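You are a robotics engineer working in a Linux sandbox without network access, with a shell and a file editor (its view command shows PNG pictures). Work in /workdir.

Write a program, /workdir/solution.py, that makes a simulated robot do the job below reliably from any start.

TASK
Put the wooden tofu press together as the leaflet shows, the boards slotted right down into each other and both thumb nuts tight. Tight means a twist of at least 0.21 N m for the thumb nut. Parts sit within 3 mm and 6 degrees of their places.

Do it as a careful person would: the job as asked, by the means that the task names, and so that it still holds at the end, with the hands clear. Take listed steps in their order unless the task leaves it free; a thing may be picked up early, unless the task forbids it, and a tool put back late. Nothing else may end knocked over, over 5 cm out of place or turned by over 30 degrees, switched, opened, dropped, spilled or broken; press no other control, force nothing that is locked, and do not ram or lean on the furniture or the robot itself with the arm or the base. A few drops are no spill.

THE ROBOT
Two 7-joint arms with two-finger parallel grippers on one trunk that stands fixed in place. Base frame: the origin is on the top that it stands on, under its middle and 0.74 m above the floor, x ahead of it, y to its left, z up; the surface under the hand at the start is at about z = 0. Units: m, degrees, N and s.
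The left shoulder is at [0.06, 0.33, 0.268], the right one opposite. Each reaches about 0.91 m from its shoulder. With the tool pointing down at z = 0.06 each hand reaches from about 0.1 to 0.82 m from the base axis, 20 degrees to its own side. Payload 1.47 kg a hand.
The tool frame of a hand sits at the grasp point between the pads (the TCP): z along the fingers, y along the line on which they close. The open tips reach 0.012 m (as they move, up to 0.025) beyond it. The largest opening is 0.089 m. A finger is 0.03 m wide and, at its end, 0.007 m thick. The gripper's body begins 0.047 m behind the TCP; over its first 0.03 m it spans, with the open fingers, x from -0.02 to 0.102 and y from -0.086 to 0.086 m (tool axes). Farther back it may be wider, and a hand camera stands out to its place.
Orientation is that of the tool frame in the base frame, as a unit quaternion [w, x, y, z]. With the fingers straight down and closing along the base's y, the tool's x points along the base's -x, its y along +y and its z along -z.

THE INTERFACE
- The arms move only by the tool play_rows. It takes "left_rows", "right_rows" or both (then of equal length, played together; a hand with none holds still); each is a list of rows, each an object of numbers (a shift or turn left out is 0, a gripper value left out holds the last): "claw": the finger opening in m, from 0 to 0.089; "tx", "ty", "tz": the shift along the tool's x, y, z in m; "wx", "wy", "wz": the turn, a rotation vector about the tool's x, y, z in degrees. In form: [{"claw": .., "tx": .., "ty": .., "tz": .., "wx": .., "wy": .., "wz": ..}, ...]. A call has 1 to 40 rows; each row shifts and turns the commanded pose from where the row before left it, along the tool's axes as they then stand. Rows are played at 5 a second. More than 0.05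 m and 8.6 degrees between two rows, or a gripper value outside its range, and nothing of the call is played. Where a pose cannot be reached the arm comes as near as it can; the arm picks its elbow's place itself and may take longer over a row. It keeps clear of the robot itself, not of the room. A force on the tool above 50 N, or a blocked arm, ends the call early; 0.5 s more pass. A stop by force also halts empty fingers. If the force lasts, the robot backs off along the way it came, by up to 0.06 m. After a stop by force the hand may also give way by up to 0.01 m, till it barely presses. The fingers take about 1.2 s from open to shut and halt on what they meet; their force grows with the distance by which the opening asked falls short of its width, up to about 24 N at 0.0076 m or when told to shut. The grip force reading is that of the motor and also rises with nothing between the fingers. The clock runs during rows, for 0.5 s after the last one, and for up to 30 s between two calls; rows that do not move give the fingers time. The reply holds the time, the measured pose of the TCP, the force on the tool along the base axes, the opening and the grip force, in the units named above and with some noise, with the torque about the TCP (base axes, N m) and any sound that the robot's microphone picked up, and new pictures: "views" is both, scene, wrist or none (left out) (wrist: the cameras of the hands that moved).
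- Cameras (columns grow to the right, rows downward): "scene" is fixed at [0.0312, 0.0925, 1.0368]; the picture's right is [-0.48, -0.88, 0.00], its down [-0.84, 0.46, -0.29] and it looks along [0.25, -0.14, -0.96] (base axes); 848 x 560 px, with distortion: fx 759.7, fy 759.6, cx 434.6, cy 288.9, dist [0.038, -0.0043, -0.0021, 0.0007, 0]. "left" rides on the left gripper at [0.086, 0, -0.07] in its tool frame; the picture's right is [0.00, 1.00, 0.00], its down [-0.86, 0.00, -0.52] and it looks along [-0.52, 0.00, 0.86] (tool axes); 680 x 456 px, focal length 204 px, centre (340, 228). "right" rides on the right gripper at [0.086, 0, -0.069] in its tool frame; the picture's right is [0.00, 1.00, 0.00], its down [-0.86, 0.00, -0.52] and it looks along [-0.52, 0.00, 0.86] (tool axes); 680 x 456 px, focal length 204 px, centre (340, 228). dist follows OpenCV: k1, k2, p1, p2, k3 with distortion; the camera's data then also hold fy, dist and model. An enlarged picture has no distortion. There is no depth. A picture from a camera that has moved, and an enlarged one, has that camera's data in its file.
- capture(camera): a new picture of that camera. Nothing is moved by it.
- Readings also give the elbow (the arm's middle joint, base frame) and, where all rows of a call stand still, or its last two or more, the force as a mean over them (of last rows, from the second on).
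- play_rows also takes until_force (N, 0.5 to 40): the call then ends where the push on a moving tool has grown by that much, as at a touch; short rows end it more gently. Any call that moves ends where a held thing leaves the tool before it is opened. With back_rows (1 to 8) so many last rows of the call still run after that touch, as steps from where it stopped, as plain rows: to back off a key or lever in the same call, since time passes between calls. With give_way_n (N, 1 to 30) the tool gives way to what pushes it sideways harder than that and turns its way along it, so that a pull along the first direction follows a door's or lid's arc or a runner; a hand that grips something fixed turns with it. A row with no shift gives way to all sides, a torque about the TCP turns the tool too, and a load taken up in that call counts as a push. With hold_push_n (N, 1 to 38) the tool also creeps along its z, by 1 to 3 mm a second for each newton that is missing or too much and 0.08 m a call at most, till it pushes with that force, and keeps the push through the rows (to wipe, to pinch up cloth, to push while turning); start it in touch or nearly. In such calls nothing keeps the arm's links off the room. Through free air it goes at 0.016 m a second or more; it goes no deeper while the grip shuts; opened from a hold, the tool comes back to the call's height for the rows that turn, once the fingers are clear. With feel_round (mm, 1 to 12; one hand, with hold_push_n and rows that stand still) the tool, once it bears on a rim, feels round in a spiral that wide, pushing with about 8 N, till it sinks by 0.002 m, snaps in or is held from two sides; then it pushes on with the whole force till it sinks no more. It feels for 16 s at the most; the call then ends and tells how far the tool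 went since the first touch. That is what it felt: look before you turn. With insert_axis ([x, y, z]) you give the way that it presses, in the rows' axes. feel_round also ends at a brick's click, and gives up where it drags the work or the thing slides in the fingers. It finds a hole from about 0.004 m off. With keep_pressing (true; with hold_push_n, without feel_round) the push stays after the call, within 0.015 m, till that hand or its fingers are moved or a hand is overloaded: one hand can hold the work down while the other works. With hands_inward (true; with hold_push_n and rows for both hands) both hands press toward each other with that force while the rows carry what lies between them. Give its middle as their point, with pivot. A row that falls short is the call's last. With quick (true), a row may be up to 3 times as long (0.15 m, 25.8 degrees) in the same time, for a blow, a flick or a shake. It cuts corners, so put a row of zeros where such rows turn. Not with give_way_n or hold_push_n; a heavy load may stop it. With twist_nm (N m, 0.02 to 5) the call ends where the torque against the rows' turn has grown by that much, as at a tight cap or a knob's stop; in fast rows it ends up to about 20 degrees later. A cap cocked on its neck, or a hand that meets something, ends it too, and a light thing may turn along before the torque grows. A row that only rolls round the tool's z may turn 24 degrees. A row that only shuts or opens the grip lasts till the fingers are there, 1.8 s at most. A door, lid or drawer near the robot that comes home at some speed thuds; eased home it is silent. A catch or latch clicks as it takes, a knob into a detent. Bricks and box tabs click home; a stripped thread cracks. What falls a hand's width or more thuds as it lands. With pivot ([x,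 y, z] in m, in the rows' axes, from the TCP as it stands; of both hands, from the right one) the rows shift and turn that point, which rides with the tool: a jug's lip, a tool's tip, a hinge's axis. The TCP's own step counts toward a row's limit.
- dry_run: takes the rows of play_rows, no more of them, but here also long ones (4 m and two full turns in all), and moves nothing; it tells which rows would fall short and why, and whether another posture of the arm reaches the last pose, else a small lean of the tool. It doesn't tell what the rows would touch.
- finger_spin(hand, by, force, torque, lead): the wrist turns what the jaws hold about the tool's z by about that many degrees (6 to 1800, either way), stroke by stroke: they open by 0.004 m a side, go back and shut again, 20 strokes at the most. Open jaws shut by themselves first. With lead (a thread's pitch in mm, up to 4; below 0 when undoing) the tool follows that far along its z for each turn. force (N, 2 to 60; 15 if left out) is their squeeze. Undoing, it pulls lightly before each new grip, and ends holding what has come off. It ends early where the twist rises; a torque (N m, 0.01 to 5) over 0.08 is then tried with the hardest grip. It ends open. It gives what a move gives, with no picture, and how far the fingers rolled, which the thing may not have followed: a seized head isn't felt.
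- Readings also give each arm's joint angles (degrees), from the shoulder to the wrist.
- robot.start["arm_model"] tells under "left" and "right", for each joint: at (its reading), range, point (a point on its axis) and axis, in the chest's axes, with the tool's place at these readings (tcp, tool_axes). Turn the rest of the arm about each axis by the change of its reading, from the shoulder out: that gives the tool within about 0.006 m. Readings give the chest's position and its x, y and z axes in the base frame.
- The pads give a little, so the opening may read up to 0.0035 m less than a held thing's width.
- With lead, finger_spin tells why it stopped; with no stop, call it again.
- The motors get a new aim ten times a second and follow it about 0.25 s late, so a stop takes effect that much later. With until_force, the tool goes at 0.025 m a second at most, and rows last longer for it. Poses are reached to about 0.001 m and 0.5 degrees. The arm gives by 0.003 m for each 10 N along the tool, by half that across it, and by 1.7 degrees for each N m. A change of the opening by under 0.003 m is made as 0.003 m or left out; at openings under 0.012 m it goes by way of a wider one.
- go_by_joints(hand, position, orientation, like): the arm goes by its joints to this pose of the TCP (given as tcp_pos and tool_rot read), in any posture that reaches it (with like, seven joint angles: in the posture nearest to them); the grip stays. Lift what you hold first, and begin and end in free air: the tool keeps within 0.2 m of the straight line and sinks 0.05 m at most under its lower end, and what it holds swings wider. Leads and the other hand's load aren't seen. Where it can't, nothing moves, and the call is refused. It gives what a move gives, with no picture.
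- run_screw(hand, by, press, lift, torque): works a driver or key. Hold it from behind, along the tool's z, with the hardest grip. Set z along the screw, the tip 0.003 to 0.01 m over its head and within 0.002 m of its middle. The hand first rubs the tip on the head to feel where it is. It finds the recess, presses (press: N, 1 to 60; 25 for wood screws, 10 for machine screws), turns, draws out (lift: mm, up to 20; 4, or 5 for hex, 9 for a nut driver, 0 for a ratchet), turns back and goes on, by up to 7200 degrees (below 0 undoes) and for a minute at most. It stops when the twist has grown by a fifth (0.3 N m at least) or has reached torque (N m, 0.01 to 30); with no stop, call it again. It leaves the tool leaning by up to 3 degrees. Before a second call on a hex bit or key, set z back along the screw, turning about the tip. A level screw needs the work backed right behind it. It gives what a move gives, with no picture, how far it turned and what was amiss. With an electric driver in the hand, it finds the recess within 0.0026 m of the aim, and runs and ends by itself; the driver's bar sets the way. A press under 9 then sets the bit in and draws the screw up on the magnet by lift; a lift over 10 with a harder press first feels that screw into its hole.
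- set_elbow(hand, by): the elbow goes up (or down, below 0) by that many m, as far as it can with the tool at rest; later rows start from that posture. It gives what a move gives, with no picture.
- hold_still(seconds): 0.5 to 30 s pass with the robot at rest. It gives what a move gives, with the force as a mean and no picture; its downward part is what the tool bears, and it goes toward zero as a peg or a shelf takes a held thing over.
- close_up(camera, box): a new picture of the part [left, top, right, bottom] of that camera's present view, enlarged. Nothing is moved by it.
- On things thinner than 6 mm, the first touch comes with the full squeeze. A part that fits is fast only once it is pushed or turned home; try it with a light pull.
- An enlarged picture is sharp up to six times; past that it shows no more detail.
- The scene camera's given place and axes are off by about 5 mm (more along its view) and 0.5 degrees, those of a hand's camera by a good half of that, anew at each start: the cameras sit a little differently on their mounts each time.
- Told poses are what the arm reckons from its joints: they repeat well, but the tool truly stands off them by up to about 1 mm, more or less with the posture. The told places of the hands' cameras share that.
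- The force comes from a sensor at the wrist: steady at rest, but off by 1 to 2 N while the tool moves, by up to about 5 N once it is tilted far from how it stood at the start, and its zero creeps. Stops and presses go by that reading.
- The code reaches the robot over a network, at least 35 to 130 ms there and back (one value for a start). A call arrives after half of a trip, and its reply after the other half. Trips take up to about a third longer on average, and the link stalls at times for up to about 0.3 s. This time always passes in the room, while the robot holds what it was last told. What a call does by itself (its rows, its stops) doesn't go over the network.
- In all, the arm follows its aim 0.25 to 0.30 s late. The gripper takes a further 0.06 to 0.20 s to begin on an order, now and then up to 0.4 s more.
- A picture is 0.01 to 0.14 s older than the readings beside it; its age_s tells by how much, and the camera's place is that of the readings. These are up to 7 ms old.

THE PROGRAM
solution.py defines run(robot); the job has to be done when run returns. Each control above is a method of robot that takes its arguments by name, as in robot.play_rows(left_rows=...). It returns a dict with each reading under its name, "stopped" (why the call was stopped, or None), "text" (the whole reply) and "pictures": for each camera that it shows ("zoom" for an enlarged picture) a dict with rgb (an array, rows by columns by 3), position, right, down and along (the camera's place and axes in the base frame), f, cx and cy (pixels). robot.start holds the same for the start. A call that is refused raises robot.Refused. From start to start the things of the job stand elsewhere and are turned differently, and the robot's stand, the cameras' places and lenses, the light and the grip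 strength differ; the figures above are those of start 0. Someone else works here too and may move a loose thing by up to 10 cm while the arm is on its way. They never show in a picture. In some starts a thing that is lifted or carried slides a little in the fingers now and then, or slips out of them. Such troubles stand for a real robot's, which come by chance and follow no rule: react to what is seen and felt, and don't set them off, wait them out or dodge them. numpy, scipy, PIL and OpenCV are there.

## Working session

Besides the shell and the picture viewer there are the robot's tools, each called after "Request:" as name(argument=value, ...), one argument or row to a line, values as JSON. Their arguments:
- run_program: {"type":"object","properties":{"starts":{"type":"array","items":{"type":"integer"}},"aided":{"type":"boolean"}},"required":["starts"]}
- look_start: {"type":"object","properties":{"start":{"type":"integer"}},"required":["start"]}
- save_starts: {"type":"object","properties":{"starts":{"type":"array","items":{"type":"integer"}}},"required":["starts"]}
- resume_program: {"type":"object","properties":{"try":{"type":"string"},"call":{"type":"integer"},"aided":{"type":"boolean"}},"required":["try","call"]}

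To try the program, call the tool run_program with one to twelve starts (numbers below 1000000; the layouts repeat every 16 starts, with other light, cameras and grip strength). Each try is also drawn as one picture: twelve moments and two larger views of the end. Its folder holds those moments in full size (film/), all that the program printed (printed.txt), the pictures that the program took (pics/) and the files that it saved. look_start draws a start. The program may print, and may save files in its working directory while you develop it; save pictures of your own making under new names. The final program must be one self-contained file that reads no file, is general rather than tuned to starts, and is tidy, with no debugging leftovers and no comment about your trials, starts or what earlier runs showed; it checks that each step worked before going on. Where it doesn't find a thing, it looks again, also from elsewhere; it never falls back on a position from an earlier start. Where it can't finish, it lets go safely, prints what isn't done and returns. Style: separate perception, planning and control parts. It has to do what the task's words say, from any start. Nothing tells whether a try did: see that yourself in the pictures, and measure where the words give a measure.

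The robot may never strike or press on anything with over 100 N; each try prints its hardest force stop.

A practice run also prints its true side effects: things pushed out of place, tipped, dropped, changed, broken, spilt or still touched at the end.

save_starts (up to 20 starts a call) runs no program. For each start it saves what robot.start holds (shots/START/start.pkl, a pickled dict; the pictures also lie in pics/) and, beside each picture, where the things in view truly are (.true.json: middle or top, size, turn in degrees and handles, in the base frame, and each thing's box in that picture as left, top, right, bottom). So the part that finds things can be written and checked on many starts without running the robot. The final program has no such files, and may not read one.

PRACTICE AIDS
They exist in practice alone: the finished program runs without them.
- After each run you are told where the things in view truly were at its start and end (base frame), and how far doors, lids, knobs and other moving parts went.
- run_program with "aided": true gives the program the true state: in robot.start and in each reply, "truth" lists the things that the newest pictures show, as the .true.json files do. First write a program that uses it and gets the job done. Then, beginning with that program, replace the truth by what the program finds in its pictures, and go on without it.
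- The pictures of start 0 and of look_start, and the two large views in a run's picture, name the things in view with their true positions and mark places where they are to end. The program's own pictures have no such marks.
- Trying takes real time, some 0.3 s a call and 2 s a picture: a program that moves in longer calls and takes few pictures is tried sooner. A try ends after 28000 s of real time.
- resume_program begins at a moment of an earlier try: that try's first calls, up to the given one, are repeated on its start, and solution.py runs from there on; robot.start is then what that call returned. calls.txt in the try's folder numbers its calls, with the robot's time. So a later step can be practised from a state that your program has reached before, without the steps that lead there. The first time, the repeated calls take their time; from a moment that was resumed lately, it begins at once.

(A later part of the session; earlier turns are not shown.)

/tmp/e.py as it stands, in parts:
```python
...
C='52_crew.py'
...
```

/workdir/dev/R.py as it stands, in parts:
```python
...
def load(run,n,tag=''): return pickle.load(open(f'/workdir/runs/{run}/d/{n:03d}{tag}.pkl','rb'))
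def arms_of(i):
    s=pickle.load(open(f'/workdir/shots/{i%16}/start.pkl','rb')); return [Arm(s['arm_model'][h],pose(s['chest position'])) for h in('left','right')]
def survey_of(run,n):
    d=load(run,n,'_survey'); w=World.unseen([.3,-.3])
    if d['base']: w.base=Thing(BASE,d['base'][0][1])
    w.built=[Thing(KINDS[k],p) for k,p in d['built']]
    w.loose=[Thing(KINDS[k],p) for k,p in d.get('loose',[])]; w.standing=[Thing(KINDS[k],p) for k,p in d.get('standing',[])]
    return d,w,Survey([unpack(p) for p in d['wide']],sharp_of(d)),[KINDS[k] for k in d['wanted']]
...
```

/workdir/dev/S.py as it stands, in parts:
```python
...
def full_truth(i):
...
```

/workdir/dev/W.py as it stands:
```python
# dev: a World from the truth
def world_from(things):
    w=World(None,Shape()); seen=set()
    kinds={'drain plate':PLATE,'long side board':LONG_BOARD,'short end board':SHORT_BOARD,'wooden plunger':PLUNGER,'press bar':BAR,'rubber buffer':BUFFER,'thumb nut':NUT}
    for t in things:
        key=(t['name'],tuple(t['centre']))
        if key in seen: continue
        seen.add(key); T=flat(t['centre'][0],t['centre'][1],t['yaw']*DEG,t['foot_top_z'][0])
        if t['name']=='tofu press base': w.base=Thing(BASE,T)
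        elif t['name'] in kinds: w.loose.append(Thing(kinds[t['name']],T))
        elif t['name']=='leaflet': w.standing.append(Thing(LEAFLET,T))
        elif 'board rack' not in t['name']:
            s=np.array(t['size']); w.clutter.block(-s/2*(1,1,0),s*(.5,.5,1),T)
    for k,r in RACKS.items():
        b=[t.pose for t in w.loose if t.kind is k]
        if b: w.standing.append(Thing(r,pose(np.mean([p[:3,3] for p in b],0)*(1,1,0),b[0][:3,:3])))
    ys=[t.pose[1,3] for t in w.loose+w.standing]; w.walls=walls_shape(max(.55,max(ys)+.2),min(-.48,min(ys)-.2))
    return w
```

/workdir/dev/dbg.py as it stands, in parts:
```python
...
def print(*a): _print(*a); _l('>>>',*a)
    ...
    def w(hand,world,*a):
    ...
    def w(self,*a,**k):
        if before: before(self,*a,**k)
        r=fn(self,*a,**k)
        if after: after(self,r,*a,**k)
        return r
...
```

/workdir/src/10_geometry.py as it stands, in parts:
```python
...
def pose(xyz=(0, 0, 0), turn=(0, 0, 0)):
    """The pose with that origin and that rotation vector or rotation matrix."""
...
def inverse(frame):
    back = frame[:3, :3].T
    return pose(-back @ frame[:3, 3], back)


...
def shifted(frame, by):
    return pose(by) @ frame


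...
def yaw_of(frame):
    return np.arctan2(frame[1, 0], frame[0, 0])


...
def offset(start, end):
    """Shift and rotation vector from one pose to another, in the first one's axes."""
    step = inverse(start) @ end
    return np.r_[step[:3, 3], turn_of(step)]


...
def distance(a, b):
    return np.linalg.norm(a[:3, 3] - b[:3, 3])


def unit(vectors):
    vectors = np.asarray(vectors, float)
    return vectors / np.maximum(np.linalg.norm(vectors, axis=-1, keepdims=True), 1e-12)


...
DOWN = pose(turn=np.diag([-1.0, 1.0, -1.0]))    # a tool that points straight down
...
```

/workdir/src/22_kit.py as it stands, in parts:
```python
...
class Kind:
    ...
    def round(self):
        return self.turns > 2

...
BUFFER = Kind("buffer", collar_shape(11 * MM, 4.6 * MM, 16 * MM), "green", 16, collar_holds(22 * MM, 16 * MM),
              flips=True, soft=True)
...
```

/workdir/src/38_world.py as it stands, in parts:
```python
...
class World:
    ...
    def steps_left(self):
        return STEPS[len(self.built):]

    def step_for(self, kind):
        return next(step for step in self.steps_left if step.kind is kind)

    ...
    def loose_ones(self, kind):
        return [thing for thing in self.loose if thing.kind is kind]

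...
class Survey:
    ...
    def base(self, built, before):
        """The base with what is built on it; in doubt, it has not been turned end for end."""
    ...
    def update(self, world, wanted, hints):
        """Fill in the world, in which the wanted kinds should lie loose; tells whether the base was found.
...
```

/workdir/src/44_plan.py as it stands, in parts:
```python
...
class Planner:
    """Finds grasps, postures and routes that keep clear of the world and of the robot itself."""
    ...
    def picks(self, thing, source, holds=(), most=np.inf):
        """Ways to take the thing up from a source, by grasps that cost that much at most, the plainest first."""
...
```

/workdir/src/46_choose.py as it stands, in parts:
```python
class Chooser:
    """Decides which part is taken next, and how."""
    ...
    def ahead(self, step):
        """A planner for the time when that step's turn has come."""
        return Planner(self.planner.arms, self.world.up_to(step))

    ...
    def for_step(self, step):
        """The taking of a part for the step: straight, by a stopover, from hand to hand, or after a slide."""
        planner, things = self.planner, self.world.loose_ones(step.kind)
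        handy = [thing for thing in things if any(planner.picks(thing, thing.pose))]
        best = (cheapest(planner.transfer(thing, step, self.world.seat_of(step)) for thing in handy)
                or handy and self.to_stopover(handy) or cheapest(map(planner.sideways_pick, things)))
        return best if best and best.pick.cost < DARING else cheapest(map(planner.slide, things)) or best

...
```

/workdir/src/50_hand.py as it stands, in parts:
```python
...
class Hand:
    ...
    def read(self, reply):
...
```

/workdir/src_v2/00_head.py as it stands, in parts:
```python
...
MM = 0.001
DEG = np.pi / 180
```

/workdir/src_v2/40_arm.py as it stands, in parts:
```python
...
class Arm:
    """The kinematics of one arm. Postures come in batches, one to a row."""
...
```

```bash
cd /workdir; cat src/54_handle.py; cat dev/dbg.py dev/drop.py dev/build.py dev/plan_test.py
```

```text
GUARD = 6.0    # newtons at which a move that should be free stops


class Taker:
    """Picks a part up, or slides it over the table."""

    SLIDING_PUSH = 6.0    # N
    MOST_PULL = 9.0

    def __init__(self, crew, transfer):
        self.crew, self.world, self.transfer = crew, crew.world, transfer
        self.hand = crew.hand_of(transfer.arm)
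        self.thing, self.kind, self.grasp = transfer.thing, transfer.thing.kind, transfer.grasp

    def way_in(self, doubt):
        """Look at the part, and give the way to it as it lies now."""
        fit = sight_loose(self.hand, self.world, self.thing, doubt)
        if fit.support < 0.5 or fit.quality < 0.45:
            raise Setback(f"the {self.kind.name} is not where it was")
        self.thing.pose = fit.pose
        way = pick_way(fit.pose, self.grasp)
        if np.isinf(Planner.crowding(way, self.grasp, Room(self.world.solids(self.thing)), 0.0)):
            raise Setback(f"there is no room to grip the {self.kind.name}")
        return way

    def come_near(self):
        """Bring the hand to just above the part; gives the way on from there."""
        hand, pick = self.hand, self.transfer.pick
        way = pick_way(pick.part, self.grasp)
        self.crew.planner.tried.append(way.tight[0])
        hand.set_opening(self.grasp.opening)
        self.crew.travel(hand, pick.posture)
        self.thing.pose = pick.part
        hand.go(way.aloft[1], until_force=GUARD)
        way = self.way_in(5 * MM)
        hand.go(*way.aloft[1:], step=0.005, until_force=GUARD)
        return way

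    def grip(self):
        """Shut the fingers, which centre the part and square it between them."""
        hand, planned = self.hand, self.grasp.held
        hand.set_opening(self.grasp.width - 1.5 * MM if self.kind.soft else 0.0)
        hand.play([{}])
        seen = inverse(hand.tool) @ self.thing.pose
        hand.taken = pose(np.where(Y_AXIS, planned[:3, 3], seen[:3, 3]),
                          turn_of(seen @ inverse(planned)) * Y_AXIS) @ pose(turn=planned[:3, :3])
        hand.load = replace(self.grasp, held=hand.taken)
        hand.check_load()
        self.world.loose.remove(self.thing)

    def take_hold(self):
        hand = self.hand
        hand.go(self.come_near().tight[0], step=0.004, until_force=GUARD)
        way = self.way_in(2 * MM)
        if distance(hand.tool, way.tight[0]) > 1.2 * MM:
            hand.ease_to(way.tight[0], until_force=GUARD)
        self.grip()

    def take(self):
        hand = self.hand
        self.take_hold()
        top, hover, lifted = pick_way(hand.part, hand.load).aloft
        if not hand.move(lifted, step=0.005, until_force=self.MOST_PULL):
            hand.let_go(self.grasp.opening)
            raise Setback(f"the {self.kind.name} does not come free")
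        hand.go(hover, top)
        watch_load(hand, self.world, [hand.look_at(apply(hand.part, self.kind.corners))])

    def slide(self):
        hand, shift = self.hand, self.transfer.shift
        if hand.move(raised(self.come_near().tight[0], -4 * MM), step=0.002, until_force=3):
            raise Setback(f"the finger tips do not meet the {self.kind.name}")
        pushing, start = {"hold_push_n": self.SLIDING_PUSH, "insert_axis": hand.downward}, hand.tool
        hand.play([{}] * 5, **pushing)
        hand.move(shifted(hand.tool, shift), step=0.003, **pushing)
        self.thing.pose = shifted(self.thing.pose, (hand.tool - start)[:3, 3] * (1, 1, 0))
        hand.rise()


def watch_load(hand, world, views):
    """See how the hand holds its part now; it is taken to have slid only if that fits clearly better."""
    load = hand.load
    fit, slid = sight_held(hand, world, views, hand.taken, 0.5 * MM), sight_held(hand, world, views, load.held, 6 * MM)
    if slid.quality > fit.quality + 0.12 and slid.support > fit.support:
        fit, hand.taken = slid, inverse(hand.tool) @ slid.pose
    if fit.support < 0.35 and load.kind.soft:
        hand.load = None
        raise Setback(f"the {load.kind.name} is not between the fingers")
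    hand.load = replace(load, held=inverse(hand.tool) @ fit.pose)


def hand_over(crew, giver, posture):
    """Hold the part out in that posture, and let the other hand take it by its top."""
    crew.travel(giver, posture)
    watch_load(giver, crew.world, [giver.look_at(apply(giver.part, giver.load.kind.corners))])
    transfer = crew.planner.taking_over(giver.arm, giver.load, giver.posture)
    if not transfer:
        raise Setback(f"the other hand does not get at the {giver.load.kind.name}")
    crew.world.loose.append(transfer.thing)
    Taker(crew, transfer).take_hold()
    giver.let_go(giver.load.opening)
    giver.go(giver.tool @ pose((0, 0, -0.11)), step=0.01, until_force=GUARD)


def set_down(crew, hand, reach):
    """Set the hand's part down on the table."""
    crew.travel(hand, reach.posture)
    watch_load(hand, crew.world, [hand.look_at(apply(hand.part, hand.load.kind.corners))])
    grasp = hand.load
    way = place_way(reach.part, grasp, Step(grasp.kind, None))
    hand.go(*way.aloft, until_force=GUARD)
    hand.move(raised(way.tight[0], -3 * MM), step=0.002, until_force=3)
    hand.check_load()
    crew.world.loose.append(Thing(grasp.kind, reach.part))
    hand.let_go(grasp.opening)
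    hand.go(*pick_way(hand.tool @ grasp.held, grasp).aloft[::-1], step=0.01)


class Fitter:
    """Builds the hand's part into the press."""

    ABOVE = 4 * MM         # how far above a gate a part is lined up
    IN_LINE = 0.5 * MM
    HOME = 2.5 * MM
    FIRM = 8.0             # N; a part that bears this push can feel for its way in
    ASIDES = np.array([(0, 0), (0, 0), (1, 0), (-1, 0), (0, 1), (0, -1), (2, 0), (-2, 0)])

    def __init__(self, crew, hand, step, reach):
        self.crew, self.world, self.hand, self.step, self.kind = crew, crew.world, hand, step, step.kind
        self.posture = reach.posture
        self.seat = flat(*step.seat[:2, 3], yaw_of(inverse(self.world.base.pose) @ reach.part), step.seat[2, 3])

    @property
    def target(self):
        return self.world.base.pose @ self.seat

    @property
    def height(self):
        """How far the held part is above its seat."""
        return self.hand.part[2, 3] - self.target[2, 3]

    def watch_base(self, views, doubt, blockers=()):
        fit = sight_base(self.hand, self.world, views, blockers, doubt)
        if fit.support < 0.45 or fit.weakest < 0.15:
            raise Setback("the base is not where it was")
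        self.world.base.pose = flat(*fit.pose[:2, 3], yaw_of(fit.pose), fit.pose[2, 3])

    def look(self, points):
        """A view of the whole base and a closer one of the points."""
        return [self.hand.look_at(apply(self.world.base.pose, BASE.corners)), self.hand.look_at(points)]

    def measure(self):
        """See how the held part stands to the base."""
        hand, corners = self.hand, self.kind.corners
        mouth = apply(raised(self.target, min(self.step.gates[0], self.height)), corners * (1, 1, 0))
        views = self.look(np.r_[apply(hand.part, corners), mouth])
        watch_load(hand, self.world, views)
        self.watch_base(views, 2 * MM)
        if self.kind.round:
            self.seat = flat(*self.seat[:2, 3], yaw_of(inverse(self.world.base.pose) @ hand.part), self.seat[2, 3])

    def line_up(self, height, aside):
        """Bring the part to that height above its seat, as nearly as the arm's play allows."""
        hand, goal = self.hand, self.target @ pose((*aside, height))
        for _ in range(6):
            miss = apply(hand.part, self.kind.corners) - apply(goal, self.kind.corners)
            if np.hypot(*miss[:, :2].T).max() < self.IN_LINE and np.abs(miss[:, 2]).max() < 1.5 * MM:
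                break
            hand.ease_to(hand.load.tool_at(goal), until_force=GUARD)
            hand.check_load()

    def lower(self, height):
        """Go straight down to that height above the seat, or till the part meets something, and look."""
        hand = self.hand
        hand.move(raised(hand.tool, height - self.height), step=1.5 * MM, until_force=self.step.push)
        hand.check_load()
        self.measure()

    def approach(self):
        hand = self.hand
        self.crew.travel(hand, self.posture)
        views = [hand.look_at(apply(self.world.base.pose, BASE.corners), 15 * MM)]
        self.watch_base(views, 6 * MM)
        way = place_way(self.target, hand.load, self.step)
        self.crew.planner.tried.append(way.tight[0])
        if np.isinf(Planner.crowding(way, hand.load, Room(self.world.solids()), -0.5 * MM)):
            raise Setback(f"there is no room to set the {self.kind.name} in")
        hand.go(*way.aloft, until_force=GUARD)
        self.measure()

    def pass_gate(self, gate, aside):
        """Lead the part through a gate, on to just above the next one or to its seat; tells whether it got through."""
        step = self.step
        then = max([other + self.ABOVE for other in step.gates if other < gate], default=-3 * MM)
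        enough = gate - step.entry if step.entry and then < 0 else max(then, 0) + self.HOME
        self.line_up(gate + self.ABOVE, aside)
        self.lower(then)
        if self.height > enough and step.push >= self.FIRM:
            self.hand.feel_round(step.push)
            self.lower(then)
        return self.height < enough

    def insert(self):
        """Lead the part through its gates; where it sticks, back off and try again a little to one side."""
        gates = list(self.step.gates)
        self.line_up(gates[0] + self.ABOVE, (0, 0))
        self.measure()
        for aside in self.ASIDES * self.step.play:
            while gates and self.pass_gate(gates[0], aside):
                gates.pop(0)
            if not gates:
                return
            self.hand.go(raised(self.hand.tool, gates[0] + self.ABOVE - self.height), step=0.003)
        raise Setback(f"the {self.kind.name} does not go in")

    def press_home(self):
        """Press on the part's top with the finger tips, on either side in turn; tells whether it is felt to be home."""
        hand, top, felt = self.hand, self.kind.corners[:, 2].max(), []
        hand.set_opening(0.0)
        points = apply(hand.tool, hand_points(0.0, 3 * MM))
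        tips = shifted(hand.tool, -points[points[:, 2] < points[:, 2].min() + MM].mean(0))
        for x in np.array([-1, 1, -1, 1, -1]) * 23 * MM:
            home = shifted(tips, apply(self.target, (x, 0, top)))
            above = raised(home, self.step.gates[-1] + 10 * MM)
            hand.go(above, step=0.01, until_force=GUARD)
            hand.move(raised(home, -5 * MM), step=0.002, until_force=12)
            felt.append(abs(hand.tool[2, 3] - home[2, 3]) < self.HOME)
            hand.go(above, step=0.01)
            if felt[-2:] == [True, True]:
                return True
        return False

    def looks_right(self):
        """Look at how the part sits; a nut, which has been felt to be tight, gets the benefit of the doubt."""
        views = self.look(apply(self.target, self.kind.corners))
        self.watch_base(views, 2 * MM, [(self.kind.shape, self.target)])
        fit = sight_seated(self.hand, self.world, views, self.kind, self.target)
        miss = apply(fit.pose, self.kind.corners) - apply(self.target, self.kind.corners)
        return miss[:, 2].max() < 3 * MM if fit.support > 0.6 else self.step.screwed

    def finish(self):
        """Screw the held part home if it is a nut, let go, and see to it that the part sits right."""
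        hand, opening = self.hand, self.hand.load.opening
        home = self.height < self.HOME or self.step.screwed
        if self.step.screwed:
            Screwer(hand, self.target).screw_home()
        hand.let_go(opening)
        hand.go(raised(hand.tool, self.step.gates[0] + PLACE_HOVER), step=0.005, until_force=GUARD)
        if not (home and self.looks_right()) and (self.kind.round or not (self.press_home() or self.looks_right())):
            raise Setback(f"the {self.kind.name} does not sit right")
        self.world.built.append(Thing(self.kind, self.seat))
        hand.rise()

    def build_in(self):
        self.approach()
        self.insert()
        self.finish()

    def take_over(self, transfer):
        """Go on with a part that is in its place already, but perhaps not home."""
        Taker(self.crew, transfer).take_hold()
        self.measure()
        if not self.step.screwed:
            self.lower(-3 * MM)
        self.finish()


class Screwer:
    """Runs the hand's nut, which rests on its thread, down to its seat and tightens it."""

    PUSH = 5.0         # N; keeps the base from turning along, and takes little from the grip
    TIGHT = 0.21       # N m
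    AMPLE = 0.32
    OPEN = 40 * MM

    def __init__(self, hand, seat):
        self.hand = hand
        self.start = flat(*seat[:2, 3], yaw_of(hand.tool) - np.pi, hand.load.tool_at(seat)[2, 3]) @ DOWN

    def turn_back(self):
        hand = self.hand
        hand.roll(offset(hand.tool, self.start)[5], [{"claw": self.OPEN}])
        if distance(hand.tool, self.start) > MM:
            hand.ease_to(self.start)

    def brisk_stroke(self):
        """Tells whether the nut turned freely."""
        free = self.hand.roll(STROKE, [{"claw": 0.0}], twist_nm=0.12)
        self.turn_back()
        return free

    def slow_stroke(self):
        """Turn till the torque is ample or the pads ride up over the nut's lobes; gives the torque that it bore."""
        hand, step, window = self.hand, 2.5 * DEG, 4
        at_rest, twists = hand.mean_twist(5), []
        hand.set_opening(0.0)
        narrowest = hand.opening
        hand.play([{}] * 4, hold_push_n=self.PUSH)
        while len(twists) * step < STROKE:
            hand.play([{"wz": step / DEG}, {}], hold_push_n=self.PUSH)
            twists.append(hand.twist - at_rest)
            narrowest = min(narrowest, hand.opening)
            borne = np.convolve(twists, np.ones(window) / window)
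            slipping = narrowest < NUT.holds[0].width + 0.3 * MM and hand.opening > narrowest + 0.7 * MM
            if slipping or borne.max() > self.AMPLE or (borne > 0.15).sum() * step > 50 * DEG:
                break
        self.turn_back()
        return borne.max()

    def screw_home(self):
        hand = self.hand
        hand.play_all([{"wz": STROKE / DEG / 12, "tz": 0.1 * MM}] * 12, twist_nm=0.15)
        hand.load = None
        self.turn_back()
        resisted = 0
        for _ in range(45):
            if resisted or not self.brisk_stroke():
                borne = self.slow_stroke()
                resisted += borne > 0.15
                if borne > self.TIGHT + 0.03 or (resisted > 2 and borne > self.TIGHT):
                    return
                if resisted > 4:
                    break
        raise Setback("the thumb nut does not get tight")
# ---- development logging (not part of the final program)
import pickle,time,os,re
np.set_printoptions(precision=2,suppress=True,linewidth=220)
_LOG=open('log.txt','w',buffering=1); _S=dict(n=0,calls=0,t=0.0); _print=print
_TR=open('track.txt','w',buffering=1)
def _l(*a): _print('%4d %6.1f'%(_S['calls'],_S['t']),*a,file=_LOG)
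def print(*a): _print(*a); _l('>>>',*a)
def mmdeg(v): return np.r_[v[:3]/MM,v[3:]/DEG]
def _draw(view,shape,place,bl):
    im=np.clip(view.rgb[...,::-1],0,255).astype(np.uint8).copy()
    pts,pix,nrm=seen_edges(view,shape,place,bl)
    if len(pts):
        way,c=nearest_edges(view,pix,nrm,1.5)
        for p,w,k in zip(pix,way,c):
            cv2.circle(im,tuple(np.round(p*16).astype(int)),16,(0,255,0) if abs(w)<1.3 and k>EDGE_CONTRAST else (0,0,255),-1,cv2.LINE_AA,4)
    return im
_fe=fit_edges
def fit_edges(views,shape,guess,sigma,pivot=None,blockers=(),search=True):
    f=_fe(views,shape,guess,sigma,pivot,blockers,search); _S['last']=(views,shape,guess,blockers); _S['args']=(sigma,pivot); return f
_KINDS={'tofu press base':BASE,'drain plate':PLATE,'long side board':LONG_BOARD,'short end board':SHORT_BOARD,'wooden plunger':PLUNGER,'press bar':BAR,'rubber buffer':BUFFER,'thumb nut':NUT,'leaflet':LEAFLET,'lr':RACKS[LONG_BOARD],'sr':RACKS[SHORT_BOARD]}
def _name(shape):
    for n,k in _KINDS.items():
        if k.shape is shape: return n
    if shape is MAST: return 'mast'
    return next((o/1000 for o in range(-2,92) if gripper_shape(o/1000) is shape),None)
def _err(shape,place):
    n=_name(shape); c=apply(place,(0,0,np.ptp(np.vstack(shape.corners)[:,2])/2))
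    e=[(c-t['centre'])@place[:3,:3]/MM for t in _S.get('truth') or [] if t['name']==n]
    return 'ERR %s'%min(e,key=np.linalg.norm).round(1) if e else ''
_vi=View.__init__
def _view_init(v,picture,frame): _vi(v,picture,frame); v.picture={k:picture[k] for k in ('f','cx','cy')}; v.picture['rgb']=np.clip(picture['rgb'],0,255).astype(np.uint8)
View.__init__=_view_init
def _pack(v):
    p=v.picture
    return dict(png=cv2.imencode('.png',np.clip(np.asarray(p['rgb']),0,255).astype(np.uint8))[1],f=p['f'],cx=p['cx'],cy=p['cy'],frame=v.frame,covered=cv2.imencode('.png',v.covered)[1])
def _wrap_sight(name):
    fn=globals()[name]
    def w(hand,world,*a):
        f=fn(hand,world,*a); views,shape,guess,bl=_S['last']; _S['n']+=1
        tag=name[6:]; d=offset(guess,f.pose)
        if tag=='held': d=offset(pose(guess[:3,3],hand.tool[:3,:3]),f.pose@pose(turn=guess[:3,:3].T@hand.tool[:3,:3])); tag+='%.1f'%(a[-1]/MM)
        _l('  see#%d'%_S['n'],tag,'s%.2f w%.2f n%d'%(f.support,f.weakest,f.count),mmdeg(d),_err(shape,f.pose))
        os.makedirs('d',exist_ok=True)
        pickle.dump(dict(views=[_pack(v) for v in views],shape=_name(shape),guess=guess,args=_S['args'],bl=[(_name(s),p) for s,p in bl],pose=f.pose,truth=_S.get('truth')),open('d/%03d.pkl'%_S['n'],'wb'))
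        cv2.imwrite('d/%03d_%s.jpg'%(_S['n'],tag),np.hstack([cv2.resize(_draw(v,shape,f.pose,bl),(680,456)) for v in views]),[1,80])
        return f
    globals()[name]=w
for _n in [n for n in list(globals()) if n.startswith('sight_')]: _wrap_sight(_n)
def _wrap(cls,name,before=None,after=None):
    fn=getattr(cls,name)
    def w(self,*a,**k):
        if before: before(self,*a,**k)
        r=fn(self,*a,**k)
        if after: after(self,r,*a,**k)
        return r
    setattr(cls,name,w)
def _after_read(h,r,reply):
    _S['t']=reply.get('time_s',_S['t'])
    if h.stopped: _l('  stop',h.name,re.sub(r'stopped in | \(\w+ hand\)|the force on the tool changed by as much as was asked|; the commanded.*','',h.stopped)[:90],'F',h.force,'op %.1f'%(h.opening/MM),'z %.1f'%(h.tool[2,3]/MM))
    if reply.get('heard'): _l('  HEARD',reply['heard'])
    _TR.write('%d %s %s %.4f\n'%(_S['calls'],h.name,' '.join('%.4f'%x for x in h.posture),h.opening))
    _S['grip']=reply.get(h.name+'_gripper_force')
_wrap(Hand,'read',after=_after_read)
_wrap(Hand,'calibrate',after=lambda h,f:_l('cal',h.name,'%.2f'%f.support,mmdeg(offset(h.told_mount,h.mount))))
_wrap(Fitter,'press_home',after=lambda f,r:_l('  PRESSED',r))
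_wrap(Taker,'slide',before=lambda t:_l('== SLIDE',t.kind.name,t.hand.name,t.thing.pose[:3,3]/MM,t.transfer.shift/MM,'cost %.1f'%t.transfer.cost))
_wrap(Hand,'swing',after=lambda h,r,p:not len(p) or h.arm.apart(h.posture,p[-1])<.035 or _l('  swing failed',h.name,np.degrees(h.posture).round(),np.degrees(p).round()))
def _after_play(h,r,rows,**k):
    if 'hold_push_n' in k and 'wz' in rows[0]: _S.setdefault('tw',[]).append((h.twist,h.opening,h.force[2]))
_wrap(Hand,'play',after=_after_play)
_wrap(Hand,'mean_twist',after=lambda h,r,c:_S.__setitem__('rest',r))
_wrap(Screwer,'brisk_stroke',after=lambda s,r:_S.__setitem__('spins',_S.get('spins',0)+1))
def _after_slow(s,r):
    t=np.array(_S.pop('tw')); _l('  SLOW after',_S.get('spins'),'borne %.3f'%r,'rest %.3f'%_S['rest'],'tw',' '.join('%d'%round(100*(x-_S['rest'])) for x in t[:,0]),'| op',' '.join('%d'%round(x*1e4-300) for x in t[:,1]),'| Fz %.1f'%t[:,2].mean())
_wrap(Screwer,'slow_stroke',after=_after_slow)
_wrap(Taker,'take',before=lambda t:(_S.__setitem__('spins',0),_l('== TAKE',t.kind.name,t.hand.name,'cost %.1f'%t.transfer.cost,t.thing.pose[:3,3]/MM,'grasp',mmdeg(offset(DOWN,inverse(t.grasp.held)))[[0,4]])))
_wrap(Taker,'grip',after=lambda t,r:_l('  gripped %.1f'%(t.hand.opening/MM),_S['grip'],mmdeg(offset(inverse(t.grasp.held),inverse(t.hand.load.held)))))
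_wrap(Fitter,'approach',before=lambda f:_l('-- FIT',f.kind.name))
_wrap(Fitter,'line_up',after=lambda f,r,h,a:_l('  lined %.0f'%(h/MM),mmdeg(offset(raised(f.target,h),f.hand.part))))
_wrap(Fitter,'lower',after=lambda f,r,h:_l('  lowered %.0f:'%(h/MM),mmdeg(offset(f.target,f.hand.part)),'F',f.hand.force,'op %.1f'%(f.hand.opening/MM)))
def _before_survey(s,world,wanted,hints):
    os.makedirs('d',exist_ok=True); T=lambda ts:[(_name(t.kind.shape),t.pose) for t in ts if t]
    pickle.dump(dict(wide=[_pack(v) for v in s.wide],sharp=[_pack(v) for v in s.sharp],base=T([world.base]),built=T(world.built),wanted=[_name(k.shape) for k in wanted],hints=hints,loose=T(world.loose),standing=T(world.standing),truth=_S.get('truth')),open('d/%03d_survey.pkl'%(_S['n']+1),'wb'))
def _after_survey(s,r,world,wanted,hints):
    _S['n']+=1; os.makedirs('d',exist_ok=True)
    _l('SURVEY#%d'%_S['n'],r,[(t.kind.name[:7],*(t.pose[:2,3]/MM).round().tolist(),round(yaw_of(t.pose)/DEG),*(['z%.0f t%.0f'%(t.pose[2,3]/MM,tilt_of(t.pose)/DEG),_err(t.kind.shape,t.pose)] if tilt_of(t.pose)>.01 else [])) for t in ([world.base] if world.base else [])+world.loose+world.standing])
    ims=[np.clip(v.rgb[...,::-1],0,255).astype(np.uint8) for v in s.sharp]
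    cv2.imwrite('d/%03d_survey.jpg'%_S['n'],np.vstack(ims))
_wrap(Survey,'update',before=_before_survey,after=_after_survey)
class _Robot:
    def __init__(s,r): s.r=r; s.start=r.start; s.Refused=r.Refused
    def __getattr__(s,n):
        f=getattr(s.r,n)
        def w(**k):
            _S['calls']+=1
            try:
                r=f(**k)
                if r.get('truth'): _S['truth']=r['truth']['things'] if isinstance(r['truth'],dict) else r['truth']
                return r
            except s.r.Refused as e: _l('  REFUSED',n,str(e)[:200]); raise
        return w
_run=run
def run(robot):
    t=time.time(); _run(_Robot(robot)); _l('real %.0f s'%(time.time()-t))
# ---- dev: drop parts on purpose and survey after each drop
def run(robot):
    job=Job(_Robot(robot)); crew=job.crew; w=job.world; crew.wake(); job.take_stock(0)
    rng=np.random.default_rng(int(abs(robot.start['pictures']['left']['rgb'].sum()))%100000)
    kinds=[LONG_BOARD,SHORT_BOARD]+list(rng.permutation([PLATE,PLUNGER,BAR,BUFFER,NUT,PLUNGER]))[:3]
    done=[]
    for kind in rng.permutation(kinds):
        try:
            ts=[t for t in w.loose if t.kind is kind]
            tr=cheapest(next(job.planner.picks(t,t.pose),None) for t in ts)
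            if not tr or kind in done: continue
            done.append(kind)
            tk=Taker(crew,tr); crew.park(crew.other(tk.hand)); h=tk.hand
            h.go(tk.come_near().tight[0],step=.004,until_force=GUARD); tk.way_in(2*MM); tk.grip()
            up=rng.choice([.03,.06,.1,.14,.17,.17]); g=raised(h.tool,up)
            if up>.13 and rng.random()<.6:
                g=between(g,shifted(g,(w.base.pose[:3,3]-h.tool[:3,3])*(1,1,0)),rng.random())
            h.move(raised(h.tool,up),g,step=.02)
            g=h.tool@pose(turn=rng.normal(0,3*DEG,3)); 
            _l('DROP',kind.name,'up',up,h.part[:3,3]/MM)
            h.play([{'claw':h.opening+.008,'tx':rng.normal(0,.005),'ty':rng.normal(0,.005),'wx':rng.normal(0,2),'wy':rng.normal(0,2)}]*3+[{}]*3); h.load=None; h.set_opening(.06)
            job.take_stock(0)
            _l('   TRUTH',[(t['centre'],t['yaw'],t['tilt'],t['foot_top_z']) for t in _S['truth'] if _KINDS.get(t['name']) is kind])
        except job.failures as e:
            print('Setback',e)
            try: job.take_stock(0)
            except job.failures: pass
import glob,sys
# usage: build.py [dev files appended...]
src='\n\n\n'.join(open(f).read().strip('\n') for f in sorted(glob.glob('/workdir/src/*.py')))+'\n'
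for f in sys.argv[1:]: src+='\n\n'+open(f).read()
open('/workdir/solution.py','w').write(src); compile(src,'solution.py','exec'); print(len(src.splitlines()),'lines')
exec(open('dev/S.py').read())
for i in map(int,sys.argv[1:]):
    s=pickle.load(open(f'shots/{i}/start.pkl','rb')); w=world_from(full_truth(i)); chest=pose(s['chest position']); T0=time.time()
    if i!=11:
        wide,til=scan(i); w2=World(w.walls,Shape()); Survey(wide,til).update(w2,[st.kind for st in STEPS],[]); w=w2
    arms=[Arm(s['arm_model'][h],chest) for h in('left','right')]; P=Planner(arms,w); out=[]; C=Chooser(P)
    for _ in range(20):
        if not w.steps_left: break
        st=w.steps_left[0]; t0=time.time(); o=''; tg=w.seat_of(st)
        tr=C.making_way() or C.for_step(st)
        if not tr:
            out.append('%s NONE %.0fs'%(st.kind.name[:5],time.time()-t0)); w.loose.remove(w.loose_ones(st.kind)[0]); w.built.append(Thing(st.kind,st.seat)); continue
        if tr.shift is not None:
            out.append('SLIDE %s %s c%.1f'%(st.kind.name[:5],tr.shift.round(3),tr.cost)); tr.thing.pose=shifted(tr.thing.pose,tr.shift); continue
        w.loose.remove(tr.thing); g=tr.grasp; k=g.kind
        pts=np.r_[hand_points(g.width,.018),apply(g.held,k.shape.skin(.012))]
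        r1=P.route(tr.arm,PARKED,tr.pick.posture,PARKED,hand_points(g.opening,.018)); pl=k is st.kind and P.placing(tr.arm,g,st,tg)
        if not pl:
            pl=next(filter(None,(P.placing(tr.arm,g,Step(k,None),p) for p in C.stopovers(k))),None); o='ASIDE %s->%s '%(tr.thing.pose[:2,3].round(2),pl and pl.part[:2,3].round(2))
        r2=P.route(tr.arm,tr.pick.posture,pl.posture,PARKED,pts)
        if o or not r1 or not r2 or tr.cost>3 or time.time()-t0>15: out.append(o+'%s %s c%.1f/%.1f r%s%s %.0fs'%(k.name[:5],'L' if tr.arm.side>0 else 'R',tr.cost,g.cost,len(r1) if r1 else 'X',len(r2) if r2 else 'X',time.time()-t0))
        if o: w.loose.append(Thing(k,pl.part))
        else: w.built.append(Thing(st.kind,st.seat))
    print(i,' | '.join(out),'total %.0fs'%(time.time()-T0),flush=True)
```

```bash
cd /workdir; export OMP_NUM_THREADS=1; cat dev/S.py dev/R.py | head -80; (python3 dev/plan_test.py 9 &  python3 dev/plan_test.py 15; wait)
```

```text
exec(open('/workdir/dev/L.py').read()); exec(open('/workdir/dev/W.py').read())
def survey_data(i):
    return pickle.load(open(glob.glob(f'/workdir/runs/02[12]_start{32+i}/survey.pkl')[0],'rb'))
def tiles(d,h): return [View(p,f) for p,f in d[h]['pics'][1:]]
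def full_truth(i):
    T=truth(i); d=survey_data(i)
    for t in d['truth']:
        if not any(t['name']==u['name'] and np.linalg.norm(np.subtract(t['centre'],u['centre']))<.004 for u in T): T.append(t)
    extra={5:('rubber buffer',[.087,.208,.008],27),9:('thumb nut',[.116,-.436,.009],103),14:('thumb nut',[.095,-.249,.009],70)}
    if i in extra:
        n,c,y=extra[i]
        if not any(np.linalg.norm(np.subtract(c,u['centre']))<.004 for u in T): T.append(dict(name=n,centre=c,yaw=y,foot_top_z=[0,0]))
    return T
def scan(i):
    d=survey_data(i); s=d['start']; chest=pose(s['chest position'])
    arms={h:Arm(s['arm_model'][h],chest) for h in('left','right')}
    balls=np.vstack([arms[h].balls(d[h]['posture'][None])[0][0][BALL_LINKS<=4] for h in arms])
    wide=[];til=[]
    for h in arms:
        vs=[v.without([(gripper_shape(round(d[h]['opening'],3)),d[h]['tool']),(MAST,np.eye(4))],balls) for v in (View(*d[h]['pics'][0]),View(stitch([p for p,f in d[h]['pics'][1:]]),d[h]['pics'][1][1]))]
        wide.append(vs[0]); til.append(vs[1])
    return wide,til
def stitch(ps,key='rgb'):
    return dict(ps[0],**{key:np.hstack([np.vstack([p[key] for p in ps[:2]]),np.vstack([p[key] for p in ps[2:]])])})
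exec(open('/workdir/dev/S.py').read())
KINDS={'tofu press base':BASE,'drain plate':PLATE,'long side board':LONG_BOARD,'short end board':SHORT_BOARD,'wooden plunger':PLUNGER,'press bar':BAR,'rubber buffer':BUFFER,'thumb nut':NUT,'leaflet':LEAFLET,'lr':RACKS[LONG_BOARD],'sr':RACKS[SHORT_BOARD]}
def unpack(p):
    v=View(dict(p,rgb=cv2.imdecode(p['png'],1)),p['frame']); v.covered=cv2.imdecode(p['covered'],0); return v
def shape_of(n): return MAST if n=='mast' else KINDS[n].shape if isinstance(n,str) else gripper_shape(n or 0.0)
def load(run,n,tag=''): return pickle.load(open(f'/workdir/runs/{run}/d/{n:03d}{tag}.pkl','rb'))
def arms_of(i):
    s=pickle.load(open(f'/workdir/shots/{i%16}/start.pkl','rb')); return [Arm(s['arm_model'][h],pose(s['chest position'])) for h in('left','right')]
def survey_of(run,n):
    d=load(run,n,'_survey'); w=World.unseen([.3,-.3])
    if d['base']: w.base=Thing(BASE,d['base'][0][1])
    w.built=[Thing(KINDS[k],p) for k,p in d['built']]
    w.loose=[Thing(KINDS[k],p) for k,p in d.get('loose',[])]; w.standing=[Thing(KINDS[k],p) for k,p in d.get('standing',[])]
    return d,w,Survey([unpack(p) for p in d['wide']],sharp_of(d)),[KINDS[k] for k in d['wanted']]
def sighting(run,n):
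    d=load(run,n); d['views']=[unpack(p) for p in d['views']]; d['bl']=[(shape_of(s),p) for s,p in d['bl']]; d['kind']=KINDS[d['shape']]; return d
def err(d,place,name=None):
    name=name or d['shape']; c=apply(place,(0,0,np.ptp(KINDS[name].corners[:,2])/2))
    return min([(c-t['centre'])@place[:3,:3]/MM for t in d['truth'] if t['name']==name],key=np.linalg.norm).round(1)
def sharp_of(d):
    if len(d['sharp'])==2: return [unpack(p) for p in d['sharp']]
    out=[]
    for ps in (d['sharp'][:4],d['sharp'][4:]):
        ps=[dict(p,rgb=cv2.imdecode(p['png'],1),covered=cv2.imdecode(p['covered'],0)) for p in ps]
        v=View(stitch(ps),ps[0]['frame']); v.covered=stitch(ps,'covered')['covered']; out.append(v)
    return out
15 short R c3.4/0.0 r11 1s | ASIDE [ 0.12 -0.46]->[ 0.2  -0.03] thumb R c0.7/0.6 r11 4s total 58s
9 drain R c1.3/0.6 r11 38s | short R c3.6/0.0 r11 1s | ASIDE [ 0.11 -0.44]->[ 0.4 -0.3] thumb R c1.0/0.8 r11 13s | thumb R c0.3/0.0 r11 16s | SLIDE thumb [0.   0.07 0.  ] c6.1 total 144s
```

```bash
cd /workdir; export OMP_NUM_THREADS=1; cat > dev/hem_test.py <<'E'
exec(open('dev/S.py').read())
for i in map(int,sys.argv[1:]):
    s=pickle.load(open(f'shots/{i}/start.pkl','rb')); w=world_from(full_truth(i)); chest=pose(s['chest position']); T0=time.time()
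    arms=[Arm(s['arm_model'][h],chest) for h in('left','right')]; P=Planner(arms,w); out=[]; C=Chooser(P)
    for t in w.loose:
        if distance(t.pose,w.base.pose)<.2:
            r=[]
            for p in (P,C.ahead(w.step_for(t.kind))):
                ps=list(itertools.islice(p.picks(t,t.pose),12)); r.append((len(ps),round(min([x.cost for x in ps],default=99),1)))
            if r[0]!=r[1]: out.append((t.kind.name[:6],t.pose[:2,3].round(2).tolist(),r))
    print(i,out,'%.0f'%(time.time()-T0),flush=True)
E
(python3 dev/hem_test.py 0 1 2 3 4 5 6 7 &  python3 dev/hem_test.py 15 8 9 10 11 12 13 14; wait) | sed 's/np.float64//g'
```

```text
0 [] 7
15 [('press ', [0.38, -0.24], [(12, (0.0)), (12, (0.1))]), ('buffer', [0.17, -0.26], [(12, (0.7)), (10, (1.5))])] 20
1 [] 32
8 [] 20
2 [] 16
3 [('buffer', [0.07, 0.02], [(12, (1.1)), (12, (1.2))])] 11
9 [('press ', [0.39, -0.17], [(12, (0.0)), (12, (1.6))]), ('thumb ', [0.11, -0.25], [(12, (5.7)), (10, (5.8))])] 32
4 [('press ', [0.38, -0.08], [(12, (0.0)), (12, (0.4))]), ('buffer', [0.42, -0.13], [(12, (0.1)), (12, (0.0))])] 10
5 [('press ', [0.39, 0.04], [(12, (0.0)), (12, (0.2))])] 24
6 [] 14
7 [] 14
10 [('thumb ', [0.16, -0.02], [(12, (0.1)), (12, (0.2))])] 67
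11 [('thumb ', [0.17, -0.26], [(12, (0.6)), (12, (0.7))])] 20
12 [('press ', [0.38, -0.04], [(12, (0.0)), (12, (0.9))])] 21
13 [('buffer', [0.17, 0.11], [(12, (0.2)), (12, (0.3))]), ('thumb ', [0.17, -0.2], [(12, (0.2)), (12, (0.3))])] 15
14 [('buffer', [0.15, -0.02], [(12, (0.0)), (12, (0.1))])] 14
```

```bash
cd /workdir; grep -v "see#\|lined\|lowered\|stop " runs/035_start63/log.txt | cut -c1-330 | tail -32; grep -n "see#" runs/035_start63/log.txt | tail -8
```

```text
 226  360.3 -- FIT plunger
 246  391.2 == TAKE press bar right cost 0.3 [ 385.14 -238.33    0.06] grasp [5. 0.]
 256  408.5   gripped 28.1 27.9 [ 0.31  0.   -0.29  0.    0.49  0.  ]
 259  412.9 -- FIT press bar
 280  441.7 == TAKE buffer right cost 0.3 [ 455.86 -165.39    0.02] grasp [0. 0.]
 290  464.6   gripped 21.5 3.3 [-0.37  0.    0.01  0.    0.04  0.  ]
 293  468.8 -- FIT buffer
 311  490.9 == SLIDE buffer right [ 165.93 -259.14    0.02] [ 0. 40.  0.] cost 2.4
 323  547.2 == TAKE buffer left cost 0.5 [ 167.98 -221.52    0.34] grasp [0. 0.]
 328  556.6 >>> Setback: the buffer is not where it was.
 341  563.9 SURVEY#144 True [('base', 259.0, -204.0, 94), ('buffer', 166.0, -257.0, 0), ('thumb n', 250.0, -516.0, 18), ('thumb n', 117.0, -455.0, 8), ('leaflet', 592.0, -225.0, -88), ('long ra', 364.0, -408.0, 1), ('short r', 416.0, -545.0, 17)]
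 341  563.9 == SLIDE buffer right [ 165.62 -257.37    0.02] [ 0. 70.  0.] cost 4.4
 353  626.5 == TAKE buffer left cost 0.3 [ 166.57 -192.82    0.21] grasp [0. 0.]
 358  638.3 >>> Setback: the buffer is not where it was.
 373  647.4 SURVEY#147 True [('base', 258.0, -206.0, 93), ('buffer', 165.0, -257.0, 0), ('thumb n', 249.0, -517.0, 17), ('thumb n', 212.0, 630.0, -1), ('leaflet', 591.0, -226.0, -88), ('long ra', 362.0, -409.0, 1), ('short r', 414.0, -546.0, 17)]
 374  679.3 == SLIDE buffer right [ 164.54 -256.81    0.01] [-35.    60.62   0.  ] cost 2.4
 388  716.9 == TAKE buffer left cost 0.5 [ 133.91 -198.41   -0.03] grasp [0. 0.]
 394  727.6 >>> Setback: the buffer is not where it was.
 409  738.8 SURVEY#150 True [('base', 258.0, -205.0, 93), ('buffer', 165.0, -257.0, 0), ('thumb n', 118.0, -456.0, 6), ('thumb n', 250.0, -517.0, 18), ('leaflet', 592.0, -226.0, -88), ('long ra', 362.0, -409.0, 1), ('short r', 415.0, -547.0, 17)]
 410  770.9 == SLIDE buffer right [ 165.14 -257.11    0.  ] [-55.    95.26   0.  ] cost 3.6
 424  809.7 == TAKE buffer left cost 0.3 [ 112.28 -165.67    0.07] grasp [0. 0.]
 429  820.8 >>> Setback: the buffer is not where it was.
 442  828.0 SURVEY#153 True [('base', 259.0, -204.0, 93), ('buffer', 165.0, -257.0, 0), ('thumb n', 250.0, -517.0, 16), ('thumb n', 117.0, -456.0, 6), ('leaflet', 592.0, -225.0, -88), ('long ra', 364.0, -408.0, 1), ('short r', 415.0, -546.0, 17)]
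 442  828.0 == SLIDE buffer right [ 164.94 -256.53    0.03] [-55.    95.26   0.  ] cost 4.3
 454  894.1 == TAKE buffer left cost 0.3 [ 111.44 -166.54    0.23] grasp [0. 0.]
 459  903.6 >>> Setback: the buffer is not where it was.
 473  912.5 SURVEY#156 True [('base', 258.0, -205.0, 93), ('buffer', 164.0, -257.0, 0), ('thumb n', 249.0, -517.0, 17), ('thumb n', 116.0, -456.0, 6), ('leaflet', 591.0, -226.0, -88), ('long ra', 363.0, -409.0, 1), ('short r', 414.0, -546.0, 17)]
 474  944.5 == SLIDE buffer right [ 164.32 -257.34    0.01] [-55.    95.26   0.  ] cost 4.5
 488  982.1 == TAKE buffer left cost 0.3 [ 112.83 -165.06    0.17] grasp [0. 0.]
 493  993.5 >>> Setback: the buffer is not where it was.
 496 1001.6 >>> Not built in: buffer, thumb nut, thumb nut.
 496 1001.6 real 755 s
220: 380  690.8   see#148 loose s0.88 w0.79 n164 [ 3.17 -2.   -0.04  0.    0.    0.  ] ERR [-0.3  0.2 -0.5]
223: 394  727.6   see#149 loose s0.00 w0.00 n0 [-0.01  0.   -0.    0.    0.    0.  ] ERR [-18.7 -66.9  -0.5]
227: 416  782.2   see#151 loose s0.89 w0.80 n166 [ 2.54 -1.96  0.06  0.    0.    0.  ] ERR [-0.3 -0.1 -0.4]
230: 429  820.8   see#152 loose s0.00 w0.00 n0 [0.19 0.09 0.   0.   0.   0.  ] ERR [104.9 -27.2  -0.4]
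234: 447  868.5   see#154 loose s0.91 w0.89 n181 [ 2.3  -3.11  0.2   0.    0.    0.  ] ERR [ 0.2 -0.6 -0.3]
237: 459  903.6   see#155 loose s0.00 w0.00 n0 [-0.03 -0.01 -0.    0.    0.    0.  ] ERR [ 55.5 -92.5  -0.3]
241: 480  955.8   see#157 loose s0.95 w0.92 n178 [ 3.71 -2.02  0.16  0.    0.    0.  ] ERR [ 1.  -0.4 -0.3]
244: 493  993.5   see#158 loose s0.00 w0.00 n0 [-0.    0.01 -0.    0.    0.    0.  ] ERR [-54.2  95.   -0.3]
```

```bash
cd /workdir; export OMP_NUM_THREADS=1; cat > dev/hem_test.py <<'E'
exec(open('dev/S.py').read())
for i in map(int,sys.argv[1:]):
    s=pickle.load(open(f'shots/{i}/start.pkl','rb')); w=world_from(full_truth(i)); chest=pose(s['chest position']); T0=time.time()
    arms=[Arm(s['arm_model'][h],chest) for h in('left','right')]; P=Planner(arms,w); out=[]; C=Chooser(P)
    for t in w.loose:
        if distance(t.pose,w.base.pose)<.2:
            r=[]; u=unit((w.base.pose-t.pose)[:3,3]*(1,1,0))
            for d in (0,3,6,9):
                ps=list(itertools.islice(C.ahead(w.step_for(t.kind)).picks(t,shifted(t.pose,u*d*MM)),4)); r.append((len(ps),round(float(min([x.cost for x in ps],default=99)),1)))
            if r[-1][1]>1.5: out.append((t.kind.name[:6],t.pose[:2,3].round(3).tolist(),r))
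    print(i,out,'%.0f'%(time.time()-T0),flush=True)
E
(python3 dev/hem_test.py 0 1 2 3 4 5 6 7 &  python3 dev/hem_test.py 15 8 9 10 11 12 13 14; wait) | sed 's/np.float64//g'
```

```text
0 [] 4
15 [('press ', [0.381, -0.236], [(4, 0.1), (4, 0.3), (4, 1.0), (4, 2.1)])] 17
8 [('drain ', [0.203, 0.327], [(4, 1.0), (4, 5.3), (4, 5.4), (4, 5.4)])] 13
1 [] 27
2 [('press ', [0.329, -0.044], [(4, 0.0), (4, 0.4), (4, 1.1), (4, 2.2)])] 9
3 [] 7
4 [('press ', [0.38, -0.085], [(4, 0.5), (4, 1.3), (4, 2.1), (4, 2.5)])] 6
9 [('press ', [0.391, -0.169], [(4, 1.8), (4, 2.3), (4, 1.2), (4, 1.7)]), ('thumb ', [0.112, -0.252], [(4, 5.8), (4, 5.7), (4, 5.6), (4, 2.0)])] 24
5 [('press ', [0.388, 0.043], [(4, 0.8), (4, 0.8), (4, 1.7), (4, 2.4)])] 14
6 [('press ', [0.408, -0.023], [(4, 0.0), (4, 0.4), (4, 1.1), (4, 2.1)])] 12
7 [] 7
10 [('drain ', [0.171, 0.312], [(0, 99.0), (0, 99.0), (0, 99.0), (0, 99.0)])] 117
11 [] 10
12 [('press ', [0.377, -0.039], [(4, 1.1), (4, 2.2), (4, 2.5), (4, 2.8)])] 12
13 [] 8
14 [] 9
```

```bash
cd /workdir; export OMP_NUM_THREADS=1; cat > /tmp/t.py <<'E'
exec(open('/workdir/dev/R.py').read())
for n in (144,150):
    d,w,s,wanted=survey_of('035_start63',n); s.update(w,wanted,[])
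    print([(t.kind.name[:6],t.pose[:2,3].round(4).tolist()) for t in [w.base]+w.loose])
    P=Planner(arms_of(63),w); C=Chooser(P); t=w.loose_ones(BUFFER)[0]
    for p in itertools.islice(P.picks(t,t.pose),8): print(p.arm.side,round(p.cost,2),round(p.grasp.cost,2), (offset(DOWN,inverse(p.grasp.held))[4]/DEG).round(), round(yaw_of(p.pick.part)/DEG))
    tr=C.for_step(w.steps_left[0]); print('for_step',tr and (tr.arm.side,tr.cost,tr.shift))
print([(t['name'],t['centre']) for t in d['truth'] if t['name'] in('rubber buffer','tofu press base')])
print([(t['name'],t['centre']) for t in full_truth(15) if t['name'] in('rubber buffer','tofu press base')])
E
python3 /tmp/t.py
```

```text
[('base', [0.2617, -0.2085]), ('buffer', [0.1685, -0.2615]), ('thumb ', [0.2528, -0.5204]), ('thumb ', [0.12, -0.4595])]
1.0 5.27 0.0 0.0 -23
1.0 1.24 0.2 10.0 -23
1.0 7.88 0.6 -30.0 -67
-1.0 8.25 0.6 -30.0 -67
1.0 7.85 0.6 30.0 112
1.0 3.23 0.8 -40.0 -67
-1.0 2.84 0.8 -40.0 -67
1.0 3.21 0.8 40.0 112
for_step (np.float64(1.0), np.float64(1.3567504174865428), None)
[('base', [0.2606, -0.208]), ('buffer', [0.1673, -0.2599]), ('thumb ', [0.1197, -0.4587]), ('thumb ', [0.2524, -0.5197])]
1.0 5.25 0.0 0.0 -23
1.0 1.29 0.2 10.0 -23
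1.0 7.85 0.6 -30.0 -67
-1.0 8.2 0.6 -30.0 -67
1.0 7.58 0.6 30.0 112
1.0 3.21 0.8 -40.0 -67
-1.0 2.8 0.8 -40.0 -67
1.0 3.19 0.8 40.0 112
for_step (np.float64(1.0), np.float64(1.4082399059119324), None)
[('tofu press base', [0.261, -0.207, 0.067]), ('rubber buffer', [0.168, -0.259, 0.008]), ('rubber buffer', [0.266, -0.294, 0.117])]
[('tofu press base', [0.261, -0.207, 0.067]), ('rubber buffer', [0.168, -0.262, 0.008]), ('rubber buffer', [0.457, -0.168, 0.008])]
```

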